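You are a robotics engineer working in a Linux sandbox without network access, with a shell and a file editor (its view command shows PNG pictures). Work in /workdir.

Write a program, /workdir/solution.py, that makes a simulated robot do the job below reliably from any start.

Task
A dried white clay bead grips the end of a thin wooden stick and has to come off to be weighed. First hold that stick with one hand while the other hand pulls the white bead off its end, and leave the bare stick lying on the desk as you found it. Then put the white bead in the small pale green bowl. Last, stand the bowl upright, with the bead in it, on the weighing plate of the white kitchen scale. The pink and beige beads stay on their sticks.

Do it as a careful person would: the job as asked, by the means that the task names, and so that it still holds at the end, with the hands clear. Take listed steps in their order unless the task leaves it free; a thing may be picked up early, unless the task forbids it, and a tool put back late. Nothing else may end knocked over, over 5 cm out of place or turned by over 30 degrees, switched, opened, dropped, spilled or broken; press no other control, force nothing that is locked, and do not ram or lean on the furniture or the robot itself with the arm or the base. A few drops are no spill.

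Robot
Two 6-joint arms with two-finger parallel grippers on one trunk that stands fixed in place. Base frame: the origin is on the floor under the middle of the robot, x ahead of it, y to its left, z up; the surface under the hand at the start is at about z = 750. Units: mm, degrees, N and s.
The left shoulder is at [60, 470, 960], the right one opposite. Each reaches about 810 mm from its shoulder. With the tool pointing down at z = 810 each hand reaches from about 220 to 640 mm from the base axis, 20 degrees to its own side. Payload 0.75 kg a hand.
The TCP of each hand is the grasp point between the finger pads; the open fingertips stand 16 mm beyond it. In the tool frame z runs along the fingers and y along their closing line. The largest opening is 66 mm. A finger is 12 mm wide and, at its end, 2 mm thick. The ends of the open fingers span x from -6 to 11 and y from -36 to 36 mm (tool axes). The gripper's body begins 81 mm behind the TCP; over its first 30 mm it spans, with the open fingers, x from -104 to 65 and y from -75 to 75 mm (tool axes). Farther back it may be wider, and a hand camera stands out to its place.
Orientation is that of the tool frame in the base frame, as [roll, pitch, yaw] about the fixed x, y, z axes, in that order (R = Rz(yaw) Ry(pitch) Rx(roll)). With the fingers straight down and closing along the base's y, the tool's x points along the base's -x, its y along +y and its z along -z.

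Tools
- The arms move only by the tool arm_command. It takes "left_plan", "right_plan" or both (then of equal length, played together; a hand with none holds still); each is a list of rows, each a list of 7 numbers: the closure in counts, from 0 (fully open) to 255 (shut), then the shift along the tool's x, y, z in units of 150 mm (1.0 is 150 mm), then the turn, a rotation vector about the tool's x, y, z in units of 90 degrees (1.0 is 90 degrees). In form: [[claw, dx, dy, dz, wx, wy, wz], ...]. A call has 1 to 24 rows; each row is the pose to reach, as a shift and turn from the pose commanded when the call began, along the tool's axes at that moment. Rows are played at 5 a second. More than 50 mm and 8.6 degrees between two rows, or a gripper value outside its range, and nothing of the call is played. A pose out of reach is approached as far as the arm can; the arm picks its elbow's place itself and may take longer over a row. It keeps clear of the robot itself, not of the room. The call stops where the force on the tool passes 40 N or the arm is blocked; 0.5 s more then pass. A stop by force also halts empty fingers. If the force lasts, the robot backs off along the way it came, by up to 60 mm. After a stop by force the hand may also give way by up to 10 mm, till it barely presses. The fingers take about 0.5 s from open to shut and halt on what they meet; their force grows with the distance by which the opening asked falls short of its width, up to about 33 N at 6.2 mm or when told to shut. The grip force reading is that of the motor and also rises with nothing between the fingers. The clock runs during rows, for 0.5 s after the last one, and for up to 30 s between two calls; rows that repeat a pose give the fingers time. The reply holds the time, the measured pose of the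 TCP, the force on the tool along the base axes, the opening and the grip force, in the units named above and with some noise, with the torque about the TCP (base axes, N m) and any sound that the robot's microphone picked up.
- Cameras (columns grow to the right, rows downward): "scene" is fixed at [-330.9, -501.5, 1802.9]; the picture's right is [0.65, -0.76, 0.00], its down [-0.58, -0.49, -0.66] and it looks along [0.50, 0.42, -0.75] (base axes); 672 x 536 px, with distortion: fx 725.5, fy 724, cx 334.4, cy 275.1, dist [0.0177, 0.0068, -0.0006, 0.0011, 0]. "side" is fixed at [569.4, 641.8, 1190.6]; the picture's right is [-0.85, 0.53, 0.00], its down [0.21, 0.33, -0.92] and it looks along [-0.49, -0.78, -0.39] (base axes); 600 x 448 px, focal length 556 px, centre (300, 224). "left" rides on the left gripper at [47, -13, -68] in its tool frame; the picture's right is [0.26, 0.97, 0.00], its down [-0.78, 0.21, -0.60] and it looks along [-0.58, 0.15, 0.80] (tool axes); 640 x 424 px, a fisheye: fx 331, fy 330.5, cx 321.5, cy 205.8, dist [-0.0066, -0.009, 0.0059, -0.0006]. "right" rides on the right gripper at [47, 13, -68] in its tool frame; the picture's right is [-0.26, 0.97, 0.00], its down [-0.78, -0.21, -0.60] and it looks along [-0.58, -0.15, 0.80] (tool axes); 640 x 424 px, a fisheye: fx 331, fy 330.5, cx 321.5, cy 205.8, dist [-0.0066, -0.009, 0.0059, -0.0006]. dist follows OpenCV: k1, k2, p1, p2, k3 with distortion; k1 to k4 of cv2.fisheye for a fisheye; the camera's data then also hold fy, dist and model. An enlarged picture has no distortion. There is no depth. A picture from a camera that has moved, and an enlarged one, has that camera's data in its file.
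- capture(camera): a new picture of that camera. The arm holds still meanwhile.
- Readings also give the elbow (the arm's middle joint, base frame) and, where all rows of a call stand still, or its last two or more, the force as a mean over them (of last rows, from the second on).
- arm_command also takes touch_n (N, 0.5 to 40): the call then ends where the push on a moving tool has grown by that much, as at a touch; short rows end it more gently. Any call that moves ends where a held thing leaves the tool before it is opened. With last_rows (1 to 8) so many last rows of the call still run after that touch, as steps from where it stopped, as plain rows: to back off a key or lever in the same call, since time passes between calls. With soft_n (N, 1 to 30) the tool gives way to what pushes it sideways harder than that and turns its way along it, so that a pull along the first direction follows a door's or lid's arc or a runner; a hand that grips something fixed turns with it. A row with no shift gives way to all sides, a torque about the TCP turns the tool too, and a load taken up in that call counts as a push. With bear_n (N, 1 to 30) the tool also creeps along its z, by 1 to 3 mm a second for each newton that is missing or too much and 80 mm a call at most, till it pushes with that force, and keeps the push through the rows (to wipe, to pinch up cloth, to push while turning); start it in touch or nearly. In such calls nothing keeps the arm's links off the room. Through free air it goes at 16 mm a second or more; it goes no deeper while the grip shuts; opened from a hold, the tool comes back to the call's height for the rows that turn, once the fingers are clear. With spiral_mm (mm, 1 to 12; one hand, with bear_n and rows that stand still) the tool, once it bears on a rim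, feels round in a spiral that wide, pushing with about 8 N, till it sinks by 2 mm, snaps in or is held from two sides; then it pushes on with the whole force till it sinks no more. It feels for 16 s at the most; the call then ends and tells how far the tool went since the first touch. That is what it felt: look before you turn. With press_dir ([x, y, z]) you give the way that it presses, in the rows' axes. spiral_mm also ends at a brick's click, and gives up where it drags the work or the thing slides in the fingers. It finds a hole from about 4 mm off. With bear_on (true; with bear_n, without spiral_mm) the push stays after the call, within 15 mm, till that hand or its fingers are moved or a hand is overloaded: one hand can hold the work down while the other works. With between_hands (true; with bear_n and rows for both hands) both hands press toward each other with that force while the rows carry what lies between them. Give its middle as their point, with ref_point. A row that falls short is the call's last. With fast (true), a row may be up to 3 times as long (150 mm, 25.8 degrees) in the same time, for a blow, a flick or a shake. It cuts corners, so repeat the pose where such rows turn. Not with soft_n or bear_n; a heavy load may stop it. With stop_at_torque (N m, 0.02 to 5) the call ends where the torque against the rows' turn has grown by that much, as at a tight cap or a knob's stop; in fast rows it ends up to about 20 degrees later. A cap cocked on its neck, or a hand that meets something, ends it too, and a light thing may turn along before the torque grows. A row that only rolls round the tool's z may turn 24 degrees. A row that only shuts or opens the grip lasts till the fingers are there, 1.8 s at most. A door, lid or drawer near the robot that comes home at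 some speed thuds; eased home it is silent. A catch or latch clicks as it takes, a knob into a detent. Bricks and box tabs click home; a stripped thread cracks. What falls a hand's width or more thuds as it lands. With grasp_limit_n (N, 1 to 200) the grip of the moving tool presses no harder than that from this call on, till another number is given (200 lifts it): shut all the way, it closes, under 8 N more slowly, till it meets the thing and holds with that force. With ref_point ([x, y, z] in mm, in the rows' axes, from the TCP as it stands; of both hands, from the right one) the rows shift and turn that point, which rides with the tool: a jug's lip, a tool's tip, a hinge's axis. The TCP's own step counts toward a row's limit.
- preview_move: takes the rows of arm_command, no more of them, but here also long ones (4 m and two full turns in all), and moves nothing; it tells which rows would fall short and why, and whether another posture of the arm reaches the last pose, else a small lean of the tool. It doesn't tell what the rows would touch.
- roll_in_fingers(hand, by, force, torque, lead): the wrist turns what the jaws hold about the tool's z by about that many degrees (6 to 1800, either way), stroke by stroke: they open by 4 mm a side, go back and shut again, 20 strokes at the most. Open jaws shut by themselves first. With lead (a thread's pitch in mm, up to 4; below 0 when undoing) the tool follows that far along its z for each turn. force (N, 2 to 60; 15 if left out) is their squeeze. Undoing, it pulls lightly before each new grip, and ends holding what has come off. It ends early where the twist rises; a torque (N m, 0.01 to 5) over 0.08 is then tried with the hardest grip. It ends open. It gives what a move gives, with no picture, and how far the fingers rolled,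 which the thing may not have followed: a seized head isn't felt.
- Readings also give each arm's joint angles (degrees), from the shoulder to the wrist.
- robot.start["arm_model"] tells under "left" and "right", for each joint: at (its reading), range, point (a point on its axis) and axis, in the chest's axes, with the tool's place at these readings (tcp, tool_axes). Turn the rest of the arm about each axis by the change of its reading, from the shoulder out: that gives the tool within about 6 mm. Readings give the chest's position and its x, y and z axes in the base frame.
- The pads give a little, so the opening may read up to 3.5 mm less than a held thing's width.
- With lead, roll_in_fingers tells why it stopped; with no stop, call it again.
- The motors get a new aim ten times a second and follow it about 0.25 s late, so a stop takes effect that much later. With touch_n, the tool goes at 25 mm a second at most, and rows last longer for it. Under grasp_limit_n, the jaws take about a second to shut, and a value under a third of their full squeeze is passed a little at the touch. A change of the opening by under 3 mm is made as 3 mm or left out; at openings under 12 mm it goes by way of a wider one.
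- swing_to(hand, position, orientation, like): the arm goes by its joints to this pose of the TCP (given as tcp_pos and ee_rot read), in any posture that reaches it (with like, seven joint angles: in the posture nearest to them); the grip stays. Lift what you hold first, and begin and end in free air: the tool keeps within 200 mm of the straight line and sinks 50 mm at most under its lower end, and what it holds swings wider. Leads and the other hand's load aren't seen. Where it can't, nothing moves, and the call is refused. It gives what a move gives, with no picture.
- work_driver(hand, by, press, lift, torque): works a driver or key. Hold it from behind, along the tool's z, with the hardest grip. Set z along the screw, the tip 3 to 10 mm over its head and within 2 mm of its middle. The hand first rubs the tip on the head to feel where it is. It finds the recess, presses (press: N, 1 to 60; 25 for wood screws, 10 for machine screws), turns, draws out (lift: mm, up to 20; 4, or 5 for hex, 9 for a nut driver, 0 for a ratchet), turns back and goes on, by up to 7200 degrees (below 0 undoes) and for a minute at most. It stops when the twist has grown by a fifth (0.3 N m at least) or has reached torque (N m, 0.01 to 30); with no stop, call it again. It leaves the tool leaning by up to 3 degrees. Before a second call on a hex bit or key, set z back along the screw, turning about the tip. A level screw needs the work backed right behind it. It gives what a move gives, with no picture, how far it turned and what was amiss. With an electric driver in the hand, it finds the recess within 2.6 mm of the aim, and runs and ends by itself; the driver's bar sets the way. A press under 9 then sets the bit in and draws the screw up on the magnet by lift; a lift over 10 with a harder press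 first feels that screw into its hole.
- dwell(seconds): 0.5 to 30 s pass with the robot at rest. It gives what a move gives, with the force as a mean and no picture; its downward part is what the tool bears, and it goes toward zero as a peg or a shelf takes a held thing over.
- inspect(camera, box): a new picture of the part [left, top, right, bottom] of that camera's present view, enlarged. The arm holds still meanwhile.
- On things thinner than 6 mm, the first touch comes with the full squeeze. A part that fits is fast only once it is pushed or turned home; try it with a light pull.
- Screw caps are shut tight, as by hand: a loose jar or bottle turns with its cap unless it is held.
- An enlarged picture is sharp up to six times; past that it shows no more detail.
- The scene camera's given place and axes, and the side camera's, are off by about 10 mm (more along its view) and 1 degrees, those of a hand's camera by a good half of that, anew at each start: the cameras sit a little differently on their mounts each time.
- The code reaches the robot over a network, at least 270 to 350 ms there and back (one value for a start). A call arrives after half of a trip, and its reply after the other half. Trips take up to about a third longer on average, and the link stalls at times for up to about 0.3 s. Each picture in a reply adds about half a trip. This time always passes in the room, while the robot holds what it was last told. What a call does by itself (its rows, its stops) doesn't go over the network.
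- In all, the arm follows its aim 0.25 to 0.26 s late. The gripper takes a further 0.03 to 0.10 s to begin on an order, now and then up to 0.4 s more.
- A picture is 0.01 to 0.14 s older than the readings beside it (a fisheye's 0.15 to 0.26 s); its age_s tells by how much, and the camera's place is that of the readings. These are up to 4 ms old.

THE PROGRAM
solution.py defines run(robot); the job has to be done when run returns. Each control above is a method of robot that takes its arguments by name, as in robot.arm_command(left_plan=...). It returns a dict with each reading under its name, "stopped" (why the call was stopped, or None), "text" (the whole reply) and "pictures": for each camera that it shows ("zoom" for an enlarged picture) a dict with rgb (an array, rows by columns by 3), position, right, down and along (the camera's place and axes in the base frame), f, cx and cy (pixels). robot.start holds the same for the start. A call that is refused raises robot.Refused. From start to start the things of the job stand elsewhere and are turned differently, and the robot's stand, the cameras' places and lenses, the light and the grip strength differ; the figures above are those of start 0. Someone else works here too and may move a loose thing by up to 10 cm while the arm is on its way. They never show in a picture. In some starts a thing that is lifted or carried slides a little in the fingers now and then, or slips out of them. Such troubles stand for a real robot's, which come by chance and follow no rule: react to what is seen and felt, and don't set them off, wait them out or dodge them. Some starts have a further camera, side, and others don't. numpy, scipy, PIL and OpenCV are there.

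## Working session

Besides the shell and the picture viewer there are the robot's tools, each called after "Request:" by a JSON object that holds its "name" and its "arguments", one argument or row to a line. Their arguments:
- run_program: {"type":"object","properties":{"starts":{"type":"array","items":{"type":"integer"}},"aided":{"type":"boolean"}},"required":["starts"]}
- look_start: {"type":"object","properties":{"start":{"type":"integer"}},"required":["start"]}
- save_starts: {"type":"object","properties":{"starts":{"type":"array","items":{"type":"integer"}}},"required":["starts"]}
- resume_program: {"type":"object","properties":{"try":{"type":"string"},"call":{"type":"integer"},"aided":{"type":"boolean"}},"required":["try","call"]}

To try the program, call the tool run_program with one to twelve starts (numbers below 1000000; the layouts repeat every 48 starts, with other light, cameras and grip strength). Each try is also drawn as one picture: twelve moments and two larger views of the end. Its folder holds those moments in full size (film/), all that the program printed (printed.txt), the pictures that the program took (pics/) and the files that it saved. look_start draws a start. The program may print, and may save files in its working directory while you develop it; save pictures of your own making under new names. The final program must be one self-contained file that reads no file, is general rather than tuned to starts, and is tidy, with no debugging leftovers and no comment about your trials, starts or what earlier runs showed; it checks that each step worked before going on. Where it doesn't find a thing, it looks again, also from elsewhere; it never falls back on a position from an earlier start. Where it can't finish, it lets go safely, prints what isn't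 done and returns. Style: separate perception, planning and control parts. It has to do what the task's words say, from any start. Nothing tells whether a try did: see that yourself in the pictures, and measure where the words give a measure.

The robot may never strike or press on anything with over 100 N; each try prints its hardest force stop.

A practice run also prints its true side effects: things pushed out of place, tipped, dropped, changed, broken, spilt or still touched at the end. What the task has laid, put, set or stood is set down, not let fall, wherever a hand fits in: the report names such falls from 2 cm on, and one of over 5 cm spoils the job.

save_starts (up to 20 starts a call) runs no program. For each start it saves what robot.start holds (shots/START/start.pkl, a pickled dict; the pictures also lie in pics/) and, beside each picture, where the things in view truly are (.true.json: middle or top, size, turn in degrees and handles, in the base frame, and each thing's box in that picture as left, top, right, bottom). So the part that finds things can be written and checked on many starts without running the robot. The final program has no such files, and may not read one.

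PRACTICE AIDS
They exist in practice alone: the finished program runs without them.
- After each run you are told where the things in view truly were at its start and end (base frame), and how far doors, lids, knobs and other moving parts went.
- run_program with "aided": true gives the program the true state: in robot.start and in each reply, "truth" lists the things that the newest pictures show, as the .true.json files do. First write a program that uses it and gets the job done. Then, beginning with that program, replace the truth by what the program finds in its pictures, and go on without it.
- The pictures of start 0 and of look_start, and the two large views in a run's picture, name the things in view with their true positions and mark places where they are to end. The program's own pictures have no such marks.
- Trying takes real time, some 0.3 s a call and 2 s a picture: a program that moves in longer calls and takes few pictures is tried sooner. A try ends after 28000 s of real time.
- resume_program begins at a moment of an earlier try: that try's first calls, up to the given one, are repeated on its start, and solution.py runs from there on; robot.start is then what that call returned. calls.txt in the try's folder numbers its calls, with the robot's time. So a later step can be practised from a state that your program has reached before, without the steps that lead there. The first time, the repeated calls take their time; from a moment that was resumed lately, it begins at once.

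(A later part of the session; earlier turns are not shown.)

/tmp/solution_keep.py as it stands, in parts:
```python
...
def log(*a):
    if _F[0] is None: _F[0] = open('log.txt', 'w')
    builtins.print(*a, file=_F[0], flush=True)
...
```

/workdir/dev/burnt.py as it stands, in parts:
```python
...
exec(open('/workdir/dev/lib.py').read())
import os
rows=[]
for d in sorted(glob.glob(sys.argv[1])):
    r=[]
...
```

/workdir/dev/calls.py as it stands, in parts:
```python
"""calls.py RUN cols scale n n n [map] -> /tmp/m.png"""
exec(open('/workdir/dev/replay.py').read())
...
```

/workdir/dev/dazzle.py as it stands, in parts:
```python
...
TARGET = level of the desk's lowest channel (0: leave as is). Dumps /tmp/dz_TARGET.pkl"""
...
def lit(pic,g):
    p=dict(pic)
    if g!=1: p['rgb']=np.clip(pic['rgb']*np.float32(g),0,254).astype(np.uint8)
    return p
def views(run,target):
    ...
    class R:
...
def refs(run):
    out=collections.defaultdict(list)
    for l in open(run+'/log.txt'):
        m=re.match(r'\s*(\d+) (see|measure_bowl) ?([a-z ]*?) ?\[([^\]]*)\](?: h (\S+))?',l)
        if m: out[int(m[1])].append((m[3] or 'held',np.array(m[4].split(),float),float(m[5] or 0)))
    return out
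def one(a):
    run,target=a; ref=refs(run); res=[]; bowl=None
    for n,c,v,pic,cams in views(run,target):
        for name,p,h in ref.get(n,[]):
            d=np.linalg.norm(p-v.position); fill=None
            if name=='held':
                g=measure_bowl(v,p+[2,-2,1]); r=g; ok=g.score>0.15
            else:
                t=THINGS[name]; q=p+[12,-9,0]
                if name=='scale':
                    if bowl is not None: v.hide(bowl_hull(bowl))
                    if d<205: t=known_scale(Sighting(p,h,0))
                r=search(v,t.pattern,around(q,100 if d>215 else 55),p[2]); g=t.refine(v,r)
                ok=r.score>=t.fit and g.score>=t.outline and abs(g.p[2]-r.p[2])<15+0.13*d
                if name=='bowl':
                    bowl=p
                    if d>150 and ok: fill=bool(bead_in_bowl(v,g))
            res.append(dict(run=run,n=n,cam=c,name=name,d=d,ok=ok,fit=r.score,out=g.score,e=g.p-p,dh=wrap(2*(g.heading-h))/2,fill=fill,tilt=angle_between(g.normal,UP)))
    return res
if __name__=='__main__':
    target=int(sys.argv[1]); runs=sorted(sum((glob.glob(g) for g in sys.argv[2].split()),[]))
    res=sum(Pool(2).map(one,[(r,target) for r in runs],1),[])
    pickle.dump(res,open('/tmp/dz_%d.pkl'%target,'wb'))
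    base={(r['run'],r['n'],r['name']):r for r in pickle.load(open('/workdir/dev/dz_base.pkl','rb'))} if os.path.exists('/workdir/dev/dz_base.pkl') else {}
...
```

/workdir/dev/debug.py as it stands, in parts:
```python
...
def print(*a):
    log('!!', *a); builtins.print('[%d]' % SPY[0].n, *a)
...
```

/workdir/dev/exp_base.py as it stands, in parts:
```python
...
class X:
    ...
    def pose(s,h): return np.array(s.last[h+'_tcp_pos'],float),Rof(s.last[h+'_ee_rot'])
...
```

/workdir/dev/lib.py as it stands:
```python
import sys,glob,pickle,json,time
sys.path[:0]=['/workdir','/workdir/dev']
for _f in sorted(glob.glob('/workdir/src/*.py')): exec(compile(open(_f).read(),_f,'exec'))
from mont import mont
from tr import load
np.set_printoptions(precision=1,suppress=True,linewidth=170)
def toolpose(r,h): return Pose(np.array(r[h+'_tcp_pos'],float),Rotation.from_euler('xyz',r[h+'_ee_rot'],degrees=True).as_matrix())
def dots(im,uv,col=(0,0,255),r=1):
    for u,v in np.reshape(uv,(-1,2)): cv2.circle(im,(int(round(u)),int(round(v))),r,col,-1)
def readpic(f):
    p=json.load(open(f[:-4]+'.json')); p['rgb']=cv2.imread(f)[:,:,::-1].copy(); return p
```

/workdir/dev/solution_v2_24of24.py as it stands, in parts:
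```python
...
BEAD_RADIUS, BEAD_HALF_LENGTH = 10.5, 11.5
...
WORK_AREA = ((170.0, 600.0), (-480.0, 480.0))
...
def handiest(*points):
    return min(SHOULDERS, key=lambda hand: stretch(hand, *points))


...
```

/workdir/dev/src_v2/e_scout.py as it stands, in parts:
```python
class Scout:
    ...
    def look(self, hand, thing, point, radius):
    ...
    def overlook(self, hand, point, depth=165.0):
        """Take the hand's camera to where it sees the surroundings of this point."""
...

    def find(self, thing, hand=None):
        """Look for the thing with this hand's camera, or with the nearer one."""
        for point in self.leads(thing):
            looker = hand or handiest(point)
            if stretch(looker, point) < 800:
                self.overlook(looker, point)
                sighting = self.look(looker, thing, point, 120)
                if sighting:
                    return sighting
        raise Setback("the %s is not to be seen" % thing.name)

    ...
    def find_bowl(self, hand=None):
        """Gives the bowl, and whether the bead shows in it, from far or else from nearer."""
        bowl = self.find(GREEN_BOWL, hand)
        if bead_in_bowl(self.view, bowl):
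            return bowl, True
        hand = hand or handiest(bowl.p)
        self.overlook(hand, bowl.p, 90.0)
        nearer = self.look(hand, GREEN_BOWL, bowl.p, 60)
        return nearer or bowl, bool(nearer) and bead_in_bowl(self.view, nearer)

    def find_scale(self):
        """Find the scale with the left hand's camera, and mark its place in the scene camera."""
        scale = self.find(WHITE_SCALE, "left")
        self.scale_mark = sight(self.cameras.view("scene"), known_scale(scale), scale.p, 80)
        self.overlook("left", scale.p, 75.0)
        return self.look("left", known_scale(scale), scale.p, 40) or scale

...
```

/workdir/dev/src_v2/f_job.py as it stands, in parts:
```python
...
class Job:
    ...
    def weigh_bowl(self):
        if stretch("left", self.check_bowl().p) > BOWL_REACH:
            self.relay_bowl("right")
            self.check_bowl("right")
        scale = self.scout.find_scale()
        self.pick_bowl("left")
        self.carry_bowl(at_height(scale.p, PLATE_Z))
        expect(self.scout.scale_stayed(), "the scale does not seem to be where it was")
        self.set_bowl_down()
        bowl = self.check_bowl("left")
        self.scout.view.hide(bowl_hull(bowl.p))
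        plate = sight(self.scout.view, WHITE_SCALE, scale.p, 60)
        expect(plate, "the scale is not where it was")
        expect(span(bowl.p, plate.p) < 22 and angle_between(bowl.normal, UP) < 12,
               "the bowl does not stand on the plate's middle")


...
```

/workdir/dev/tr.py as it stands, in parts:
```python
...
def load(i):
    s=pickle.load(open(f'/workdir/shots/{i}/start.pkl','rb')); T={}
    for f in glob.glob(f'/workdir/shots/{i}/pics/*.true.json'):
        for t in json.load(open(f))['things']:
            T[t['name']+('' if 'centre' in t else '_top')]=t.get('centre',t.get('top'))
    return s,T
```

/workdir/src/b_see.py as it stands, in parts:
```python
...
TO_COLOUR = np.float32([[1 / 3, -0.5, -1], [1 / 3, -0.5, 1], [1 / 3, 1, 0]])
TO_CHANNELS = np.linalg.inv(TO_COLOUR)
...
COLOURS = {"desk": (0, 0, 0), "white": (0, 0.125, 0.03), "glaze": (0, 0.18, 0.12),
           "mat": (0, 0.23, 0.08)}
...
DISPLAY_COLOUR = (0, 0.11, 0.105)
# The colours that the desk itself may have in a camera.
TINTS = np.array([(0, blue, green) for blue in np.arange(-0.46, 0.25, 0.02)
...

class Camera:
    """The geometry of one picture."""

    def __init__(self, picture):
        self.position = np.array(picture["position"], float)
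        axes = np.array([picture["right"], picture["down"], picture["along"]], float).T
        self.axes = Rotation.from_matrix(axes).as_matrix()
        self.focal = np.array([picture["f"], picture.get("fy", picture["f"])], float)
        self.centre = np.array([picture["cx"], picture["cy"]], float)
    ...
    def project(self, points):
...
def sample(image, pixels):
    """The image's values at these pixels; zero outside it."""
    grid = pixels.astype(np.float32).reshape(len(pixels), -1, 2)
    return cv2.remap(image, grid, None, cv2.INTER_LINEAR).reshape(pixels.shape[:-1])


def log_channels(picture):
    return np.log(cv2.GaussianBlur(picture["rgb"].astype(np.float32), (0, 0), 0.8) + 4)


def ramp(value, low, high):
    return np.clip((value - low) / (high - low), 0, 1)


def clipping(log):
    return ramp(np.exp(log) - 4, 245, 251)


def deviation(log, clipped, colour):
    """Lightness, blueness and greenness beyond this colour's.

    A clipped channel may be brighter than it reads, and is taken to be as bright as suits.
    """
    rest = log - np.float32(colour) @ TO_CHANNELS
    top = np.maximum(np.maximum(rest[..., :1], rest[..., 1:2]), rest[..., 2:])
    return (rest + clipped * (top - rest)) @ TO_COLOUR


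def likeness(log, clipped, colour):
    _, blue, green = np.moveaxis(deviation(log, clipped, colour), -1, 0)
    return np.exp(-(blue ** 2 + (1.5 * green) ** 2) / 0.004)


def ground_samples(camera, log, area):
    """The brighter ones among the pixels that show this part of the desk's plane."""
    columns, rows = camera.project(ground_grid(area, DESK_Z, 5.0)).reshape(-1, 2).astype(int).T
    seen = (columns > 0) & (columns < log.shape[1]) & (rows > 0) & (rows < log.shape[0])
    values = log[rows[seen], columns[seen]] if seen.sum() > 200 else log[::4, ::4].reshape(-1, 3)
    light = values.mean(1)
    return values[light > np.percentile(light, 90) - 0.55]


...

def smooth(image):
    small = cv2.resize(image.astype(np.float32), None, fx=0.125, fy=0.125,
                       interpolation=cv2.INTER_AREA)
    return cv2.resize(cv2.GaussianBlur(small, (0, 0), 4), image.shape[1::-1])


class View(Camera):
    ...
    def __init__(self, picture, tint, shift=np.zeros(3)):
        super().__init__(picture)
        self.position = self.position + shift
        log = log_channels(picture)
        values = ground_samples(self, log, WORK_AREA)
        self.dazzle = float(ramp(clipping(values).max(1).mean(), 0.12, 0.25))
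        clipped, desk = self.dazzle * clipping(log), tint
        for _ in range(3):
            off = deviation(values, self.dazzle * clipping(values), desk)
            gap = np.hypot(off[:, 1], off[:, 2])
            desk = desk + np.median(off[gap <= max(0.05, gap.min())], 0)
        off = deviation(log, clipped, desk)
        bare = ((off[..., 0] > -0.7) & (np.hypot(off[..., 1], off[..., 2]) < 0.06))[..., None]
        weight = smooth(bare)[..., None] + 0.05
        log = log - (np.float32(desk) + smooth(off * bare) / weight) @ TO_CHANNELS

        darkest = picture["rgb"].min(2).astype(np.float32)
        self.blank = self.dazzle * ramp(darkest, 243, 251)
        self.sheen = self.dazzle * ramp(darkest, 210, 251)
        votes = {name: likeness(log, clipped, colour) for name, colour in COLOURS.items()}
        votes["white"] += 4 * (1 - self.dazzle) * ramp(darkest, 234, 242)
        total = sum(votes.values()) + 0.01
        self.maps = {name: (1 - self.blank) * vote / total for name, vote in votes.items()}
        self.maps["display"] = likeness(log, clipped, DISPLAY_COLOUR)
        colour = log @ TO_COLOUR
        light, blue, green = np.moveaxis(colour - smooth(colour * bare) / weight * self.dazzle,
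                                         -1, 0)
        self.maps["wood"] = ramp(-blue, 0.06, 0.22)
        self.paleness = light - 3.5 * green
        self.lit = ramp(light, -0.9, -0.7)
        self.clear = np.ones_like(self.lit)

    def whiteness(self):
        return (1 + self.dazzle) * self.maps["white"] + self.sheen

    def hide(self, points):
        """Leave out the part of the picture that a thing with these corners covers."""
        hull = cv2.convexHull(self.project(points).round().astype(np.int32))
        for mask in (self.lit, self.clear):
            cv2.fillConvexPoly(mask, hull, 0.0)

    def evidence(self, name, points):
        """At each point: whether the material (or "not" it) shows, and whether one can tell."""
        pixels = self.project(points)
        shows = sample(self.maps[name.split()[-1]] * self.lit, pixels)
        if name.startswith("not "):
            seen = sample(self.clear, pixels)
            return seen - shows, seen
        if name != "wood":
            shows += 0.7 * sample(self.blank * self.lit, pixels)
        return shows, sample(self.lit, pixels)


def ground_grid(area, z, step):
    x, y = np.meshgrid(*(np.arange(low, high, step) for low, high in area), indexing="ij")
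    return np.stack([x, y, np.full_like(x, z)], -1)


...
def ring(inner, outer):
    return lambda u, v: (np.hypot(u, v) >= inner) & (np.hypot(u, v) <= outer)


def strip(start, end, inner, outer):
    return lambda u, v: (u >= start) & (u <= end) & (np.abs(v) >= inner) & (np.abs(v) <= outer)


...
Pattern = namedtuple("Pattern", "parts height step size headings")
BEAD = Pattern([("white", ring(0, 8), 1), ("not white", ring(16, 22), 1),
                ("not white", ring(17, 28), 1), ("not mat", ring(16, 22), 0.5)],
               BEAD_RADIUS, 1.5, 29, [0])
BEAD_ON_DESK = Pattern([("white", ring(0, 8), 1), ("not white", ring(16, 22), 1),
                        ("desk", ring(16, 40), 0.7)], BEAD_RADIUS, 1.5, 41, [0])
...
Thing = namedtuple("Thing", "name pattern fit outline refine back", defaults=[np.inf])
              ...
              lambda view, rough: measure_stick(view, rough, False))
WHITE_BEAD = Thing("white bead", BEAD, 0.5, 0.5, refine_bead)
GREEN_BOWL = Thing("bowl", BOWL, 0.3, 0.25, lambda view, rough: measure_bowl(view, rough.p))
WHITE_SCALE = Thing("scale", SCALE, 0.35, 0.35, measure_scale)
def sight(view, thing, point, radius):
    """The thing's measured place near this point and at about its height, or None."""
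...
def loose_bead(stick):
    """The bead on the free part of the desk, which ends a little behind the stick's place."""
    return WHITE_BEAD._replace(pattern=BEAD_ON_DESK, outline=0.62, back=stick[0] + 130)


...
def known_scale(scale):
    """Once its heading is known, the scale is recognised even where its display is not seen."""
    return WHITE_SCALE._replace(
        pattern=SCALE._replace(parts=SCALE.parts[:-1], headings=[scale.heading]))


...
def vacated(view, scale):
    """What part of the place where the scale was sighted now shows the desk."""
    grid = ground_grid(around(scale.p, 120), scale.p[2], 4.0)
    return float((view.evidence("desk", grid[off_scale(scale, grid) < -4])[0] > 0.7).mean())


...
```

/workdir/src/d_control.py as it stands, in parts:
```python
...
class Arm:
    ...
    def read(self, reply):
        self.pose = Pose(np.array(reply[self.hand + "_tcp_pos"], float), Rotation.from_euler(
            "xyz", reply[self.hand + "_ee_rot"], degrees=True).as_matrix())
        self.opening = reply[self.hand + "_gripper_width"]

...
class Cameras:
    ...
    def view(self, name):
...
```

```bash
cd /workdir && cat > dev/dzview.py <<'E'
"""dzview.py TARGET name-prefix count [size] [skip]: failing cases of the last dazzle.py run -> /tmp/m.png"""
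src=open('/workdir/dev/dazzle.py').read().split("if __name__")[0]; exec(src)
target=int(sys.argv[1]); res=[r for r in pickle.load(open('/tmp/dz_%d.pkl'%target,'rb')) if r['name'].startswith(sys.argv[2]) and (not r['ok'] or np.linalg.norm(r['e'])>7)]
cnt=int(sys.argv[3]); S=int(sys.argv[4]) if len(sys.argv)>4 else 200
res=[res[i] for i in np.unique(np.linspace(0,len(res)-1,cnt).astype(int))]
tiles=[]
for run in sorted({r['run'] for r in res}):
    ref=refs(run); want={r['n']:r for r in res if r['run']==run}
    for n,c,v,pic,cams in views(run,target):
        if n in want:
            r=want[n]; p=[x[1] for x in ref[n] if x[0]==r['name']][0]
            size={'w':28,'st':75,'ba':55,'bo':65,'h':65,'sc':140}; k=next(s for key,s in size.items() if r['name'].startswith(key))
            u=v.project(p); h=int(min(k*331/r['d'],260))
            def crop(im): return cv2.resize(cv2.getRectSubPix(im,(2*h,2*h),tuple(map(float,u))),(S,S),interpolation=cv2.INTER_AREA)
            a=crop(np.ascontiguousarray(pic['rgb'][...,::-1])); m=v.maps
            b=crop((np.clip(np.dstack([m['white']+.45*v.blank,m['glaze']+.6*m['mat']+.45*v.blank+m['white'],m['wood']+.45*v.blank+m['white']])*v.lit[...,None],0,1)*255).astype(np.uint8))
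            cv2.putText(a,'%s:%d z%.1f'%(run.split('start')[1],n,v.dazzle),(2,12),0,.42,(0,0,255),1); cv2.putText(a,'f%.2f o%.2f e%d'%(r['fit'],r['out'],np.linalg.norm(r['e'])),(2,S-5),0,.42,(0,0,255),1)
            tiles.append(np.hstack([a,b]))
        if n>=max(want): break
while len(tiles)%3: tiles.append(tiles[0]*0)
cv2.imwrite('/tmp/m.png',np.vstack([np.hstack(tiles[i:i+3]) for i in range(0,len(tiles),3)]))
E
python3 dev/dzview.py 255 white 6 && cp /tmp/m.png /tmp/a.png && python3 dev/dzview.py 255 stick 6 && cp /tmp/m.png /tmp/b.png && python3 dev/dzview.py 255 scale 6 && python3 -c "
import cv2,numpy as np
cv2.imwrite('/tmp/m.png',np.vstack([cv2.imread('/tmp/%s.png'%x) for x in 'abm']))"
```

```text
(no output)
```

View /tmp/m.png

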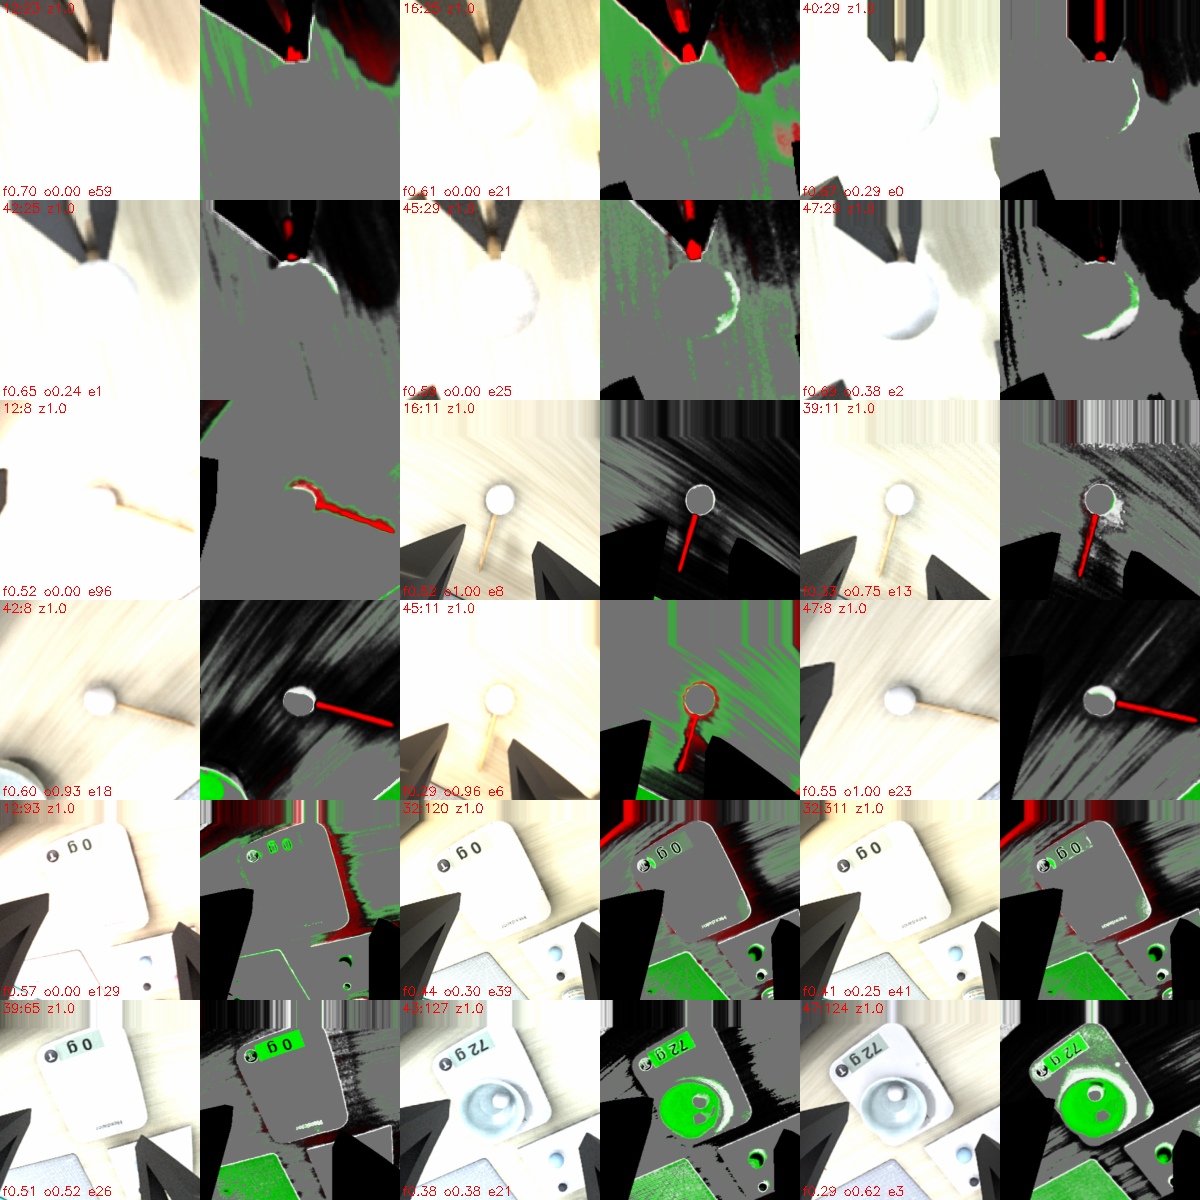

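```bash
cd /workdir && python3 - <<'E'
p='src/b_see.py'; s=open(p).read()
s=s.replace('''        self.maps["display"] = likeness(log, clipped, DISPLAY_COLOUR)
''','''        self.maps["display"] = (1 - self.blank) * likeness(log, clipped, DISPLAY_COLOUR)
''')
s=s.replace('''        return (1 + self.dazzle) * self.maps["white"] + self.sheen
''','''        """A map that falls at a white thing's edge, whichever side of it is burnt out."""
        shaded = cv2.morphologyEx(self.maps["white"], cv2.MORPH_OPEN, np.ones((4, 4)))
        return np.minimum(self.maps["white"] + self.sheen, 1) + 0.7 * self.dazzle * shaded
''')
a=s.index('        pixels = self.project(points)\n        shows = sample(self.maps[name.split'); b=s.index('def ground_grid')
s=s[:a]+'''        shows, seen = self.maps[name.split()[-1]] * self.lit, self.lit
        if name.startswith("not "):
            shows, seen = self.clear - shows - self.blank * self.lit, self.clear
        shows = shows + BLANK_CREDIT.get(name, 1.0) * self.blank * self.lit
        pixels = self.project(points)
        return sample(shows, pixels), sample(seen, pixels)


'''+s[b:]
s=s.replace('''# The colours that the desk itself may''','''# How far a burnt-out pixel bears out these statements; it fully agrees with the others.
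BLANK_CREDIT = {"desk": 0.7, "glaze": 0.5, "display": 0.3, "wood": 0.0, "not white": 0.8,
                "not glaze": 0.9}
# The colours that the desk itself may''')
open(p,'w').write(s)
E
python3 dev/dazzle.py 228 'runs/020*'; echo; python3 dev/dazzle.py 255 'runs/020*'; python3 dev/dzview.py 228 held 6 && cp /tmp/m.png /tmp/a.png && python3 dev/dzview.py 228 bowl 6 && cp /tmp/m.png /tmp/b.png && python3 dev/dzview.py 228 white 6 && python3 -c "
import cv2,numpy as np
cv2.imwrite('/tmp/m.png',np.vstack([cv2.imread('/tmp/%s.png'%x) for x in 'abm']))"
```

```text
bare stick  far  n 12 miss  1  xy 2.7/ 4.0 z 0.0/ 0.0 >5: 0  fit 0.66 out 0.66 
bowl        far  n 67 miss  0  xy 1.8/ 4.5 z 2.9/18.9 >5: 6  fit 0.61 out 0.73 fill lost 1/55 false 0
bowl        mid  n 42 miss  0  xy 0.5/ 2.5 z 1.2/ 2.1 >5: 0  fit 0.64 out 0.78 fill lost 1/42 false 0
bowl        near n 84 miss  2  xy 0.6/ 4.5 z 1.0/10.1 >5: 2  fit 0.50 out 0.47 
held        near n122 miss 15  xy 2.2/34.9 z 3.4/14.4 >5:20  fit 0.17 out 0.17 
scale       far  n 32 miss  1  xy 0.9/ 1.1 z 2.1/ 3.9 >5: 0  fit 0.46 out 0.68 
scale       mid  n 20 miss  2  xy 0.7/ 1.8 z 1.2/ 2.3 >5: 0  fit 0.50 out 0.54 
stick with  far  n 12 miss  1  xy 4.8/12.5 z 8.6/20.4 >5: 5  fit 0.66 out 0.94 
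stick with  mid  n  1 miss  0  xy 1.1/ 1.4 z 3.7/ 4.6 >5: 0  fit 0.78 out 1.00 
stick with  near n 24 miss  0  xy 1.0/ 1.9 z 2.9/ 5.4 >5: 1  fit 0.62 out 1.00 
white bead  mid  n  4 miss  1  xy 3.7/ 3.9 z 7.5/ 7.7 >5: 3  fit 0.65 out 0.45 
white bead  near n 40 miss  8  xy 1.9/ 3.3 z 3.2/ 5.4 >5: 2  fit 0.70 out 0.56 

bare stick  far  n 12 miss  0  xy 4.1/ 5.6 z 0.0/ 0.0 >5: 1  fit 0.62 out 0.62 
bowl        far  n 67 miss  3  xy 2.7/ 6.8 z 3.5/21.8 >5:10  fit 0.55 out 0.54 fill lost 4/54 false 0
bowl        mid  n 42 miss  0  xy 0.7/ 2.8 z 1.7/ 2.6 >5: 0  fit 0.54 out 0.58 fill lost 2/42 false 0
bowl        near n 84 miss  8  xy 0.7/ 4.6 z 1.2/ 8.6 >5: 1  fit 0.44 out 0.33 
held        near n122 miss 28  xy 3.9/17.6 z 4.7/19.3 >5:26  fit 0.14 out 0.14 
scale       far  n 32 miss  6  xy 0.9/ 1.2 z 1.9/ 3.4 >5: 0  fit 0.44 out 0.40 
scale       mid  n 20 miss  5  xy 1.5/ 5.4 z 1.4/ 7.6 >5: 1  fit 0.47 out 0.33 
stick with  far  n 12 miss  2  xy 5.8/ 6.9 z 11.8/13.1 >5: 8  fit 0.57 out 0.48 
stick with  mid  n  1 miss  0  xy 2.2/ 2.8 z 6.7/ 8.4 >5: 1  fit 0.43 out 0.67 
stick with  near n 24 miss  1  xy 1.3/ 2.3 z 3.9/ 6.8 >5: 4  fit 0.50 out 0.94 
white bead  mid  n  4 miss  4  xy 0.0/ 0.0 z 0.0/ 0.0 >5: 0  fit 0.69 out 0.17 
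white bead  near n 40 miss 28  xy 2.5/ 4.1 z 4.0/ 7.2 >5: 2  fit 0.69 out 0.22 
```

View /tmp/m.png

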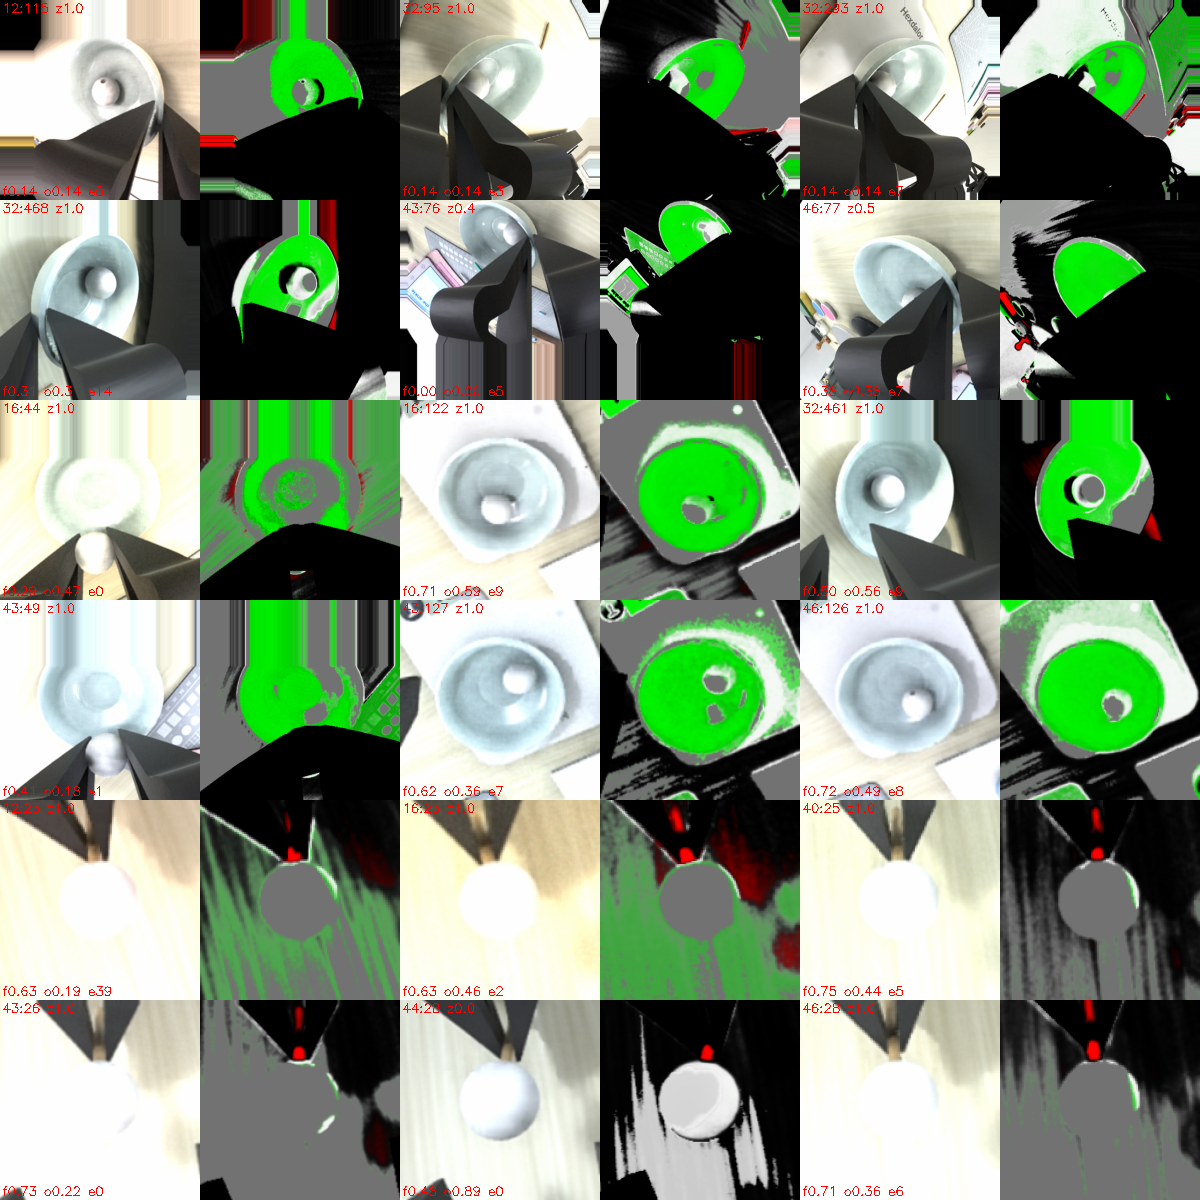

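```bash
cd /workdir && python3 - <<'E'
import cv2,numpy as np,glob
for f in ('runs/029_start296/pics/004_right.png','runs/022_start52837/pics/010_left.png'):
    im=cv2.imread(f); m=im.min(2).astype(np.float32); b=cv2.GaussianBlur(m,(0,0),4); core=cv2.erode((b>251).astype(np.uint8),np.ones((9,9)))>0
    print(f,np.percentile(m[core],[1,10,50,90]),np.percentile(cv2.GaussianBlur(im.astype(np.float32),(0,0),.8).min(2)[core],[1,10,50,90]))
p='dev/dazzle.py'; s=open(p).read()
s=s.replace("np.clip(pic['rgb']*np.float32(g),0,254).astype(np.uint8)","np.clip(cv2.GaussianBlur(np.minimum(pic['rgb']*np.float32(g),255),(0,0),0.5)+np.random.RandomState(1).randn(*pic['rgb'].shape)*1.0,0,255).astype(np.uint8)")
s=s.replace("ok=g.score>0.15","ok=g.score>0.25 and abs((g.p-p)@cams.arms[c].pose.R[:,1])<6")
open(p,'w').write(s)
p='src/b_see.py'; s=open(p).read()
s=s.replace('''        darkest = picture["rgb"].min(2).astype(np.float32)
        self.blank = self.dazzle * ramp(darkest, 243, 251)
        self.sheen = self.dazzle * ramp(darkest, 210, 251)
''','''        self.blank = self.dazzle * ramp(darkest, 244, 251)
        self.sheen = self.dazzle * (1 - np.sqrt(ramp(-darkest, -252, -252 + SHEEN)))
''')
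s=s.replace('''        log = log_channels(picture)
        values = ground''','''        log = log_channels(picture)
        darkest = np.exp(log.min(2)) - 4
        values = ground''')
s=s.replace('''        clipped, desk = self.dazzle''','''        if FORCE: self.dazzle = 1.0
        clipped, desk = self.dazzle''')
s=s.replace('class Camera:','import os\nFORCE = int(os.environ.get("FORCE", 0)); SHEEN = float(os.environ.get("SHEEN", 30))\nclass Camera:',1)
open(p,'w').write(s)
E
for t in 0 228 255; do echo "== $t"; FORCE=1 python3 dev/dazzle.py $t 'runs/020*' | grep -v "stick with  mid"; done
```

```text
runs/029_start296/pics/004_right.png [248. 252. 254. 255.] [249.43802094 252.78009491 254.10367584 254.73799286]
runs/022_start52837/pics/010_left.png [253. 254. 255. 255.] [253.29774628 254.29425049 254.74273682 254.94743347]
== 0
bare stick  far  n 12 miss  0  xy 2.7/ 2.7 z 0.0/ 0.0 >5: 0  fit 0.77 out 0.77 
bowl        far  n 67 miss  0  xy 0.4/ 1.7 z 0.5/ 7.4 >5: 1  fit 0.64 out 0.73 fill lost 0/55 false 0
bowl        mid  n 42 miss  0  xy 0.1/ 2.0 z 0.1/ 0.3 >5: 0  fit 0.65 out 0.86 fill lost 0/42 false 0
bowl        near n 84 miss  0  xy 0.1/ 4.0 z 0.1/ 7.9 >5: 1  fit 0.54 out 0.48 
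held        near n122 miss 10  xy 0.2/ 7.3 z 0.2/ 4.1 >5: 1  fit 0.37 out 0.37 
scale       far  n 32 miss  0  xy 0.5/ 0.6 z 0.2/ 0.3 >5: 0  fit 0.55 out 0.75 
scale       mid  n 20 miss  0  xy 0.3/ 0.3 z 0.1/ 0.2 >5: 0  fit 0.71 out 0.59 
stick with  far  n 12 miss  0  xy 0.5/ 1.4 z 0.5/ 2.1 >5: 0  fit 0.78 out 1.00 
stick with  near n 24 miss  0  xy 0.1/ 0.2 z 0.0/ 0.1 >5: 0  fit 0.80 out 1.00 
white bead  mid  n  4 miss  0  xy 0.3/ 0.8 z 0.5/ 1.4 >5: 0  fit 0.87 out 0.99 
white bead  near n 40 miss  0  xy 0.2/ 0.5 z 0.2/ 0.7 >5: 0  fit 0.87 out 0.97 
== 228
bare stick  far  n 12 miss  1  xy 2.7/ 4.0 z 0.0/ 0.0 >5: 0  fit 0.66 out 0.66 
bowl        far  n 67 miss  1  xy 1.4/ 7.7 z 3.8/13.1 >5:12  fit 0.61 out 0.77 fill lost 2/54 false 0
bowl        mid  n 42 miss  0  xy 0.3/ 2.3 z 0.7/ 1.6 >5: 0  fit 0.63 out 0.82 fill lost 1/42 false 0
bowl        near n 84 miss  2  xy 0.4/ 4.3 z 0.7/ 8.4 >5: 1  fit 0.50 out 0.47 
held        near n122 miss 44  xy 0.9/ 9.8 z 1.1/18.5 >5: 3  fit 0.18 out 0.18 
scale       far  n 32 miss  2  xy 0.9/ 1.2 z 2.4/ 4.2 >5: 0  fit 0.45 out 0.68 
scale       mid  n 20 miss  2  xy 0.6/ 1.1 z 1.1/ 2.2 >5: 0  fit 0.49 out 0.54 
stick with  far  n 12 miss  1  xy 4.9/ 8.3 z 9.2/15.1 >5: 5  fit 0.64 out 1.00 
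stick with  near n 24 miss  0  xy 1.1/ 2.5 z 3.6/ 7.5 >5: 2  fit 0.62 out 0.99 
white bead  mid  n  4 miss  1  xy 2.6/ 2.6 z 5.3/ 5.8 >5: 2  fit 0.65 out 0.46 
white bead  near n 40 miss  5  xy 1.4/ 2.8 z 2.7/ 4.5 >5: 1  fit 0.70 out 0.67 
== 255
bare stick  far  n 12 miss  0  xy 4.1/ 5.6 z 0.0/ 0.0 >5: 1  fit 0.63 out 0.63 
bowl        far  n 67 miss  5  xy 1.4/ 8.3 z 3.6/19.5 >5:11  fit 0.54 out 0.59 fill lost 3/52 false 0
bowl        mid  n 42 miss  0  xy 0.7/ 2.3 z 1.1/ 2.6 >5: 0  fit 0.54 out 0.64 fill lost 2/42 false 0
bowl        near n 84 miss  6  xy 0.6/ 4.4 z 1.0/ 8.5 >5: 1  fit 0.44 out 0.41 
held        near n122 miss 69  xy 1.5/13.3 z 1.7/17.0 >5: 6  fit 0.14 out 0.14 
scale       far  n 32 miss  4  xy 0.9/29.5 z 2.4/ 7.0 >5: 1  fit 0.45 out 0.53 
scale       mid  n 20 miss  4  xy 1.8/ 4.2 z 1.8/ 3.4 >5: 1  fit 0.46 out 0.35 
stick with  far  n 12 miss  2  xy 7.1/ 7.6 z 13.6/14.2 >5: 9  fit 0.56 out 0.56 
stick with  near n 24 miss  1  xy 1.3/ 2.8 z 3.9/ 8.3 >5: 3  fit 0.50 out 0.96 
white bead  mid  n  4 miss  4  xy 0.0/ 0.0 z 0.0/ 0.0 >5: 0  fit 0.68 out 0.19 
white bead  near n 40 miss 23  xy 2.2/ 4.3 z 4.1/ 7.3 >5: 2  fit 0.68 out 0.21 
```

```bash
cd /workdir && python3 - <<'E'
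import pickle,numpy as np,itertools
np.set_printoptions(precision=1,suppress=True)
R=pickle.load(open('/tmp/dz_255.pkl','rb'))
for run,rs in itertools.groupby(R,key=lambda r:r['run']):
    rs=list(rs)
    print(run[9:],' '.join('%.2f/%.0f'%(r['out'],np.linalg.norm(r['e'])) for r in rs if r['name']=='white bead')[:60].ljust(45),'| in bowl', ['%.2f/%.0f'%(r['out'],np.hypot(*r['e'][:2])) for r in rs if r['name']=='held'][:1], '| tilt',' '.join('%.0f'%r['tilt'] for r in rs if r['name']=='bowl' and r['ok'])[-20:])
E
```

```text
start12 0.21/8 0.21/10 0.22/2 0.22/5                  | in bowl ['0.44/0'] | tilt  4 5 3 4 4 6 0 1 1 0
start16 0.36/5 0.22/2 0.39/1                          | in bowl ['0.40/0'] | tilt 2 2 2 1 2 1 1 0 1 2
start32 0.54/4 0.40/3 0.65/1                          | in bowl ['0.47/2'] | tilt  4 5 3 4 3 0 3 2 3 2
start39 0.97/1 0.99/2 0.60/5 0.99/0                   | in bowl ['0.36/0'] | tilt 1 5 2 4 3 4 4 3 2 1
start40 0.00/38 0.22/7 0.31/3 0.26/9                  | in bowl ['0.40/0'] | tilt  1 1 1 2 2 2 3 2 3 3
start41 0.62/4 0.18/7 0.21/8 0.61/3                   | in bowl ['0.40/0'] | tilt  0 0 1 1 1 1 2 3 3 4
start42 0.35/2 0.21/27 0.47/4 0.56/3                  | in bowl ['0.29/0'] | tilt  0 1 1 0 3 2 0 0 1 1
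start43 0.90/3 0.14/7 0.94/1                          | in bowl ['0.28/0'] | tilt  4 3 4 4 1 2 2 3 1 4
start44 0.21/31 0.15/29 0.62/1                        | in bowl ['0.43/0'] | tilt  3 3 3 4 3 3 4 3 2 3
start45 0.75/7 0.17/3 0.19/5 0.42/5                   | in bowl ['0.39/0'] | tilt  3 2 4 3 3 3 4 1 2 1
start46 0.36/1 0.00/33 0.62/5 0.53/4                  | in bowl ['0.36/0'] | tilt  5 3 4 1 2 2 2 1 1 1
start47 0.25/50 0.65/8 0.90/2 0.26/19                 | in bowl ['0.33/0'] | tilt  4 5 3 3 4 2 1 2 2 1
```

```bash
cd /workdir && python3 - <<'E'
p='src/b_see.py'; s=open(p).read()
s=s.replace('import os\nFORCE = int(os.environ.get("FORCE", 0)); SHEEN = float(os.environ.get("SHEEN", 30))\n','')
a=s.index('def clipping(log):'); b=s.index('def ground_samples')
s=s[:a]+'''def clipping(log):
    """How surely these channel values have reached the top of the camera's range."""
    return ramp(log, *np.log(np.float32([249, 255])))


def deviation(log, clipped, colour):
    """Lightness, blueness and greenness beyond this colour's.

    A clipped channel may be brighter than it reads, and is taken to be as bright as suits.
    """
    rest = log - np.float32(colour) @ TO_CHANNELS
    top = np.maximum(np.maximum(rest[..., :1], rest[..., 1:2]), rest[..., 2:])
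    return (rest + clipped * (top - rest)) @ TO_COLOUR


def likeness(log, clipped, colour):
    _, blue, green = np.moveaxis(deviation(log, clipped, colour), -1, 0)
    return np.exp(-(blue ** 2 + (1.5 * green) ** 2) / 0.004)


'''+s[b:]
a=s.index('def smooth(image):'); b=s.index('    def hide(self, points):')
s=s[:a]+'''def desk_colour(values, tint):
    """The middle one of the colours near this tint."""
    for _ in range(3):
        off = deviation(values, clipping(values), tint)
        gap = np.hypot(off[:, 1], off[:, 2])
        tint = tint + np.median(off[gap <= max(0.05, gap.min())], 0)
    return np.float32(tint)


def local_mean(image, mask):
    """At each pixel, the mean of the marked pixels in a wide neighbourhood."""
    small = cv2.resize(np.dstack([image * mask[..., None], mask]), None, fx=0.125, fy=0.125,
                       interpolation=cv2.INTER_AREA)
    sums = cv2.resize(cv2.GaussianBlur(small, (0, 0), 4), mask.shape[::-1])
    return sums[..., :-1] / (sums[..., -1:] + 0.05)


class View(Camera):
    """A picture, with each pixel's likeness (0 to 1) to the materials of the job.

    `clear` marks the pixels that nothing known hides, `lit` the bright ones among them.
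    `blank` marks the burnt-out pixels, which may be of any material, and `sheen` also
    those that are nearly so.
    """

    def __init__(self, picture, tint, shift=np.zeros(3)):
        super().__init__(picture)
        self.position = self.position + shift
        log = log_channels(picture)
        clipped = clipping(log)
        self.blank = clipped.min(2)
        self.sheen = 1 - np.sqrt(ramp(256 - np.exp(log.min(2)), 0, 30))

        desk = desk_colour(ground_samples(self, log, WORK_AREA), tint)
        off = deviation(log, clipped, desk)
        bare = (off[..., 0] > -0.7) & (np.hypot(off[..., 1], off[..., 2]) < 0.06)
        log = log - (desk + local_mean(off, bare)) @ TO_CHANNELS
        colour = log @ TO_COLOUR
        light, blue, green = np.moveaxis(colour - local_mean(colour, bare), -1, 0)

        votes = {name: likeness(log, clipped, colour) for name, colour in COLOURS.items()}
        total = sum(votes.values()) + 0.01
        self.maps = {name: (1 - self.blank) * vote / total for name, vote in votes.items()}
        self.maps["display"] = (1 - self.blank) * likeness(log, clipped, DISPLAY_COLOUR)
        self.maps["wood"] = ramp(-blue, 0.06, 0.22)
        self.paleness = light - 3.5 * green
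        self.lit = ramp(light, -0.9, -0.7)
        self.clear = np.ones_like(self.lit)

    def whiteness(self):
        """A map that falls at a white thing's edge, whichever side of it is burnt out."""
        shaded = cv2.morphologyEx(self.maps["white"], cv2.MORPH_OPEN, np.ones((3, 3)))
        return np.minimum(self.maps["white"] + self.sheen, 1) + 0.7 * shaded

'''+s[b:]
s=s.replace('''BEAD = Pattern([("white", ring(0, 8), 1), ("not white", ring(16, 22), 1),
                ("not white", ring(17, 28), 1), ("not mat", ring(16, 22), 0.5)],
               BEAD_RADIUS, 1.5, 29, [0])''','''BEAD_IN_AIR = Pattern([("white", ring(0, 8), 1), ("not white", ring(16, 22), 1),
                       ("not white", ring(17, 28), 1), ("not mat", ring(16, 22), 0.5),
                       ("wood", strip(12, 18, 0, 2), 0.3)], BEAD_RADIUS, 1.5, 29, [75, 90, 105])''')
s=s.replace('''WHITE_BEAD = Thing("white bead", BEAD, 0.5, 0.5, refine_bead)''','''WHITE_BEAD = Thing("white bead", BEAD_IN_AIR, 0.45, 0.3, refine_bead)''')
s=s.replace('''WHITE_BEAD._replace(pattern=BEAD_ON_DESK, outline=0.62, back=stick[0] + 130)''','''WHITE_BEAD._replace(pattern=BEAD_ON_DESK, fit=0.5, outline=0.62, back=stick[0] + 130)''')
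s=s.replace('''[0] > 0.7).mean())''','''[0] > 0.75).mean())''')
open(p,'w').write(s)

p='src/e_scout.py'; s=open(p).read()
s=s.replace('''    def find(self, thing, hand=None):''','''    def look_nearer(self, hand, thing, point, radius=60.0):
        """From nearer a thing shows larger, and the hand shades it against glare."""
        self.overlook(hand, point, 85.0)
        return self.look(hand, thing, point, radius)

    def find(self, thing, hand=None):''')
s=s.replace('''                sighting = self.look(looker, thing, point, 120)
''','''                sighting = self.look(looker, thing, point, 120)
                if not sighting and self.view.blank.mean() > 0.15:
                    sighting = self.look_nearer(looker, thing, point, 100)
''')
s=s.replace('''        hand = hand or handiest(bowl.p)
        self.overlook(hand, bowl.p, 90.0)
        nearer = self.look(hand, GREEN_BOWL, bowl.p, 60)
''','''        nearer = self.look_nearer(hand or handiest(bowl.p), GREEN_BOWL, bowl.p)
''')
s=s.replace('''        self.overlook("left", scale.p, 75.0)
        return self.look("left", known_scale(scale), scale.p, 40) or scale''','''        return self.look_nearer("left", known_scale(scale), scale.p, 40) or scale''')
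s=s.replace('self.overlook(hand, point, 85.0)','self.overlook(hand, point, 80.0)')
open(p,'w').write(s)
p='src/f_job.py'; s=open(p).read()
s=s.replace('''        plate = sight(self.scout.view, WHITE_SCALE, scale.p, 60)
''','''        plate = (sight(self.scout.view, WHITE_SCALE, scale.p, 60)
                 or self.scout.look_nearer("left", known_scale(scale), scale.p))
''')
open(p,'w').write(s)
E
for t in 0 228 255; do echo "== $t"; python3 dev/dazzle.py $t 'runs/020*' | grep -v "stick with  mid\|bowl        mid"; done
```

```text
== 0
bare stick  far  n 12 miss  0  xy 2.7/ 2.7 z 0.0/ 0.0 >5: 0  fit 0.77 out 0.77 
bowl        far  n 67 miss  0  xy 0.3/ 1.7 z 0.5/ 7.3 >5: 1  fit 0.64 out 0.73 fill lost 0/55 false 0
bowl        near n 84 miss  0  xy 0.1/ 4.0 z 0.1/ 7.9 >5: 1  fit 0.54 out 0.48 
held        near n122 miss 10  xy 0.2/ 7.3 z 0.2/ 4.1 >5: 1  fit 0.37 out 0.37 
scale       far  n 32 miss  0  xy 0.1/ 0.2 z 0.1/ 0.2 >5: 0  fit 0.55 out 0.74 
scale       mid  n 20 miss  0  xy 0.0/ 0.1 z 0.0/ 0.1 >5: 0  fit 0.71 out 0.58 
stick with  far  n 12 miss  0  xy 0.1/ 1.4 z 0.3/ 2.1 >5: 0  fit 0.78 out 1.00 
stick with  near n 24 miss  0  xy 0.1/ 0.1 z 0.0/ 0.1 >5: 0  fit 0.80 out 1.00 
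white bead  mid  n  4 miss  0  xy 0.1/ 0.5 z 0.3/ 1.2 >5: 0  fit 0.76 out 0.99 
white bead  near n 40 miss  0  xy 0.1/ 0.3 z 0.1/ 0.6 >5: 0  fit 0.70 out 0.94 
== 228
bare stick  far  n 12 miss  1  xy 2.7/ 4.0 z 0.0/ 0.0 >5: 0  fit 0.66 out 0.66 
bowl        far  n 67 miss  1  xy 1.4/ 7.8 z 3.8/13.1 >5:12  fit 0.61 out 0.77 fill lost 2/54 false 0
bowl        near n 84 miss  2  xy 0.4/ 4.3 z 0.7/ 8.4 >5: 1  fit 0.50 out 0.47 
held        near n122 miss 44  xy 0.9/ 9.8 z 0.9/18.6 >5: 3  fit 0.18 out 0.18 
scale       far  n 32 miss  2  xy 1.0/ 1.5 z 2.5/ 3.9 >5: 0  fit 0.45 out 0.68 
scale       mid  n 20 miss  2  xy 0.6/ 1.6 z 0.8/ 1.8 >5: 0  fit 0.47 out 0.57 
stick with  far  n 12 miss  1  xy 6.7/ 9.3 z 12.4/17.6 >5: 7  fit 0.64 out 1.00 
stick with  near n 24 miss  0  xy 1.3/ 3.3 z 3.9/ 9.6 >5: 4  fit 0.62 out 1.00 
white bead  mid  n  4 miss  0  xy 3.0/ 5.8 z 6.0/10.6 >5: 3  fit 0.60 out 0.57 
white bead  near n 40 miss  1  xy 1.4/ 2.7 z 2.7/ 4.6 >5: 1  fit 0.61 out 0.68 
== 255
bare stick  far  n 12 miss  0  xy 4.1/ 5.6 z 0.0/ 0.0 >5: 1  fit 0.63 out 0.63 
bowl        far  n 67 miss  5  xy 1.4/ 8.2 z 3.6/19.5 >5:11  fit 0.54 out 0.60 fill lost 3/52 false 0
bowl        near n 84 miss  6  xy 0.6/ 4.4 z 1.0/ 8.5 >5: 1  fit 0.44 out 0.41 
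held        near n122 miss 67  xy 1.6/13.3 z 1.7/17.0 >5: 7  fit 0.15 out 0.15 
scale       far  n 32 miss  4  xy 1.1/29.5 z 2.7/15.1 >5: 2  fit 0.44 out 0.51 
scale       mid  n 20 miss  4  xy 1.5/ 3.5 z 1.5/ 3.6 >5: 0  fit 0.46 out 0.35 
stick with  far  n 12 miss  2  xy 8.7/ 9.1 z 16.4/17.5 >5: 9  fit 0.56 out 0.58 
stick with  near n 24 miss  1  xy 1.6/ 3.2 z 4.8/ 9.7 >5: 6  fit 0.50 out 0.99 
white bead  mid  n  4 miss  4  xy 0.0/ 0.0 z 0.0/ 0.0 >5: 0  fit 0.64 out 0.19 
white bead  near n 40 miss 14  xy 1.9/ 4.0 z 3.5/ 6.6 >5: 3  fit 0.60 out 0.24 
```

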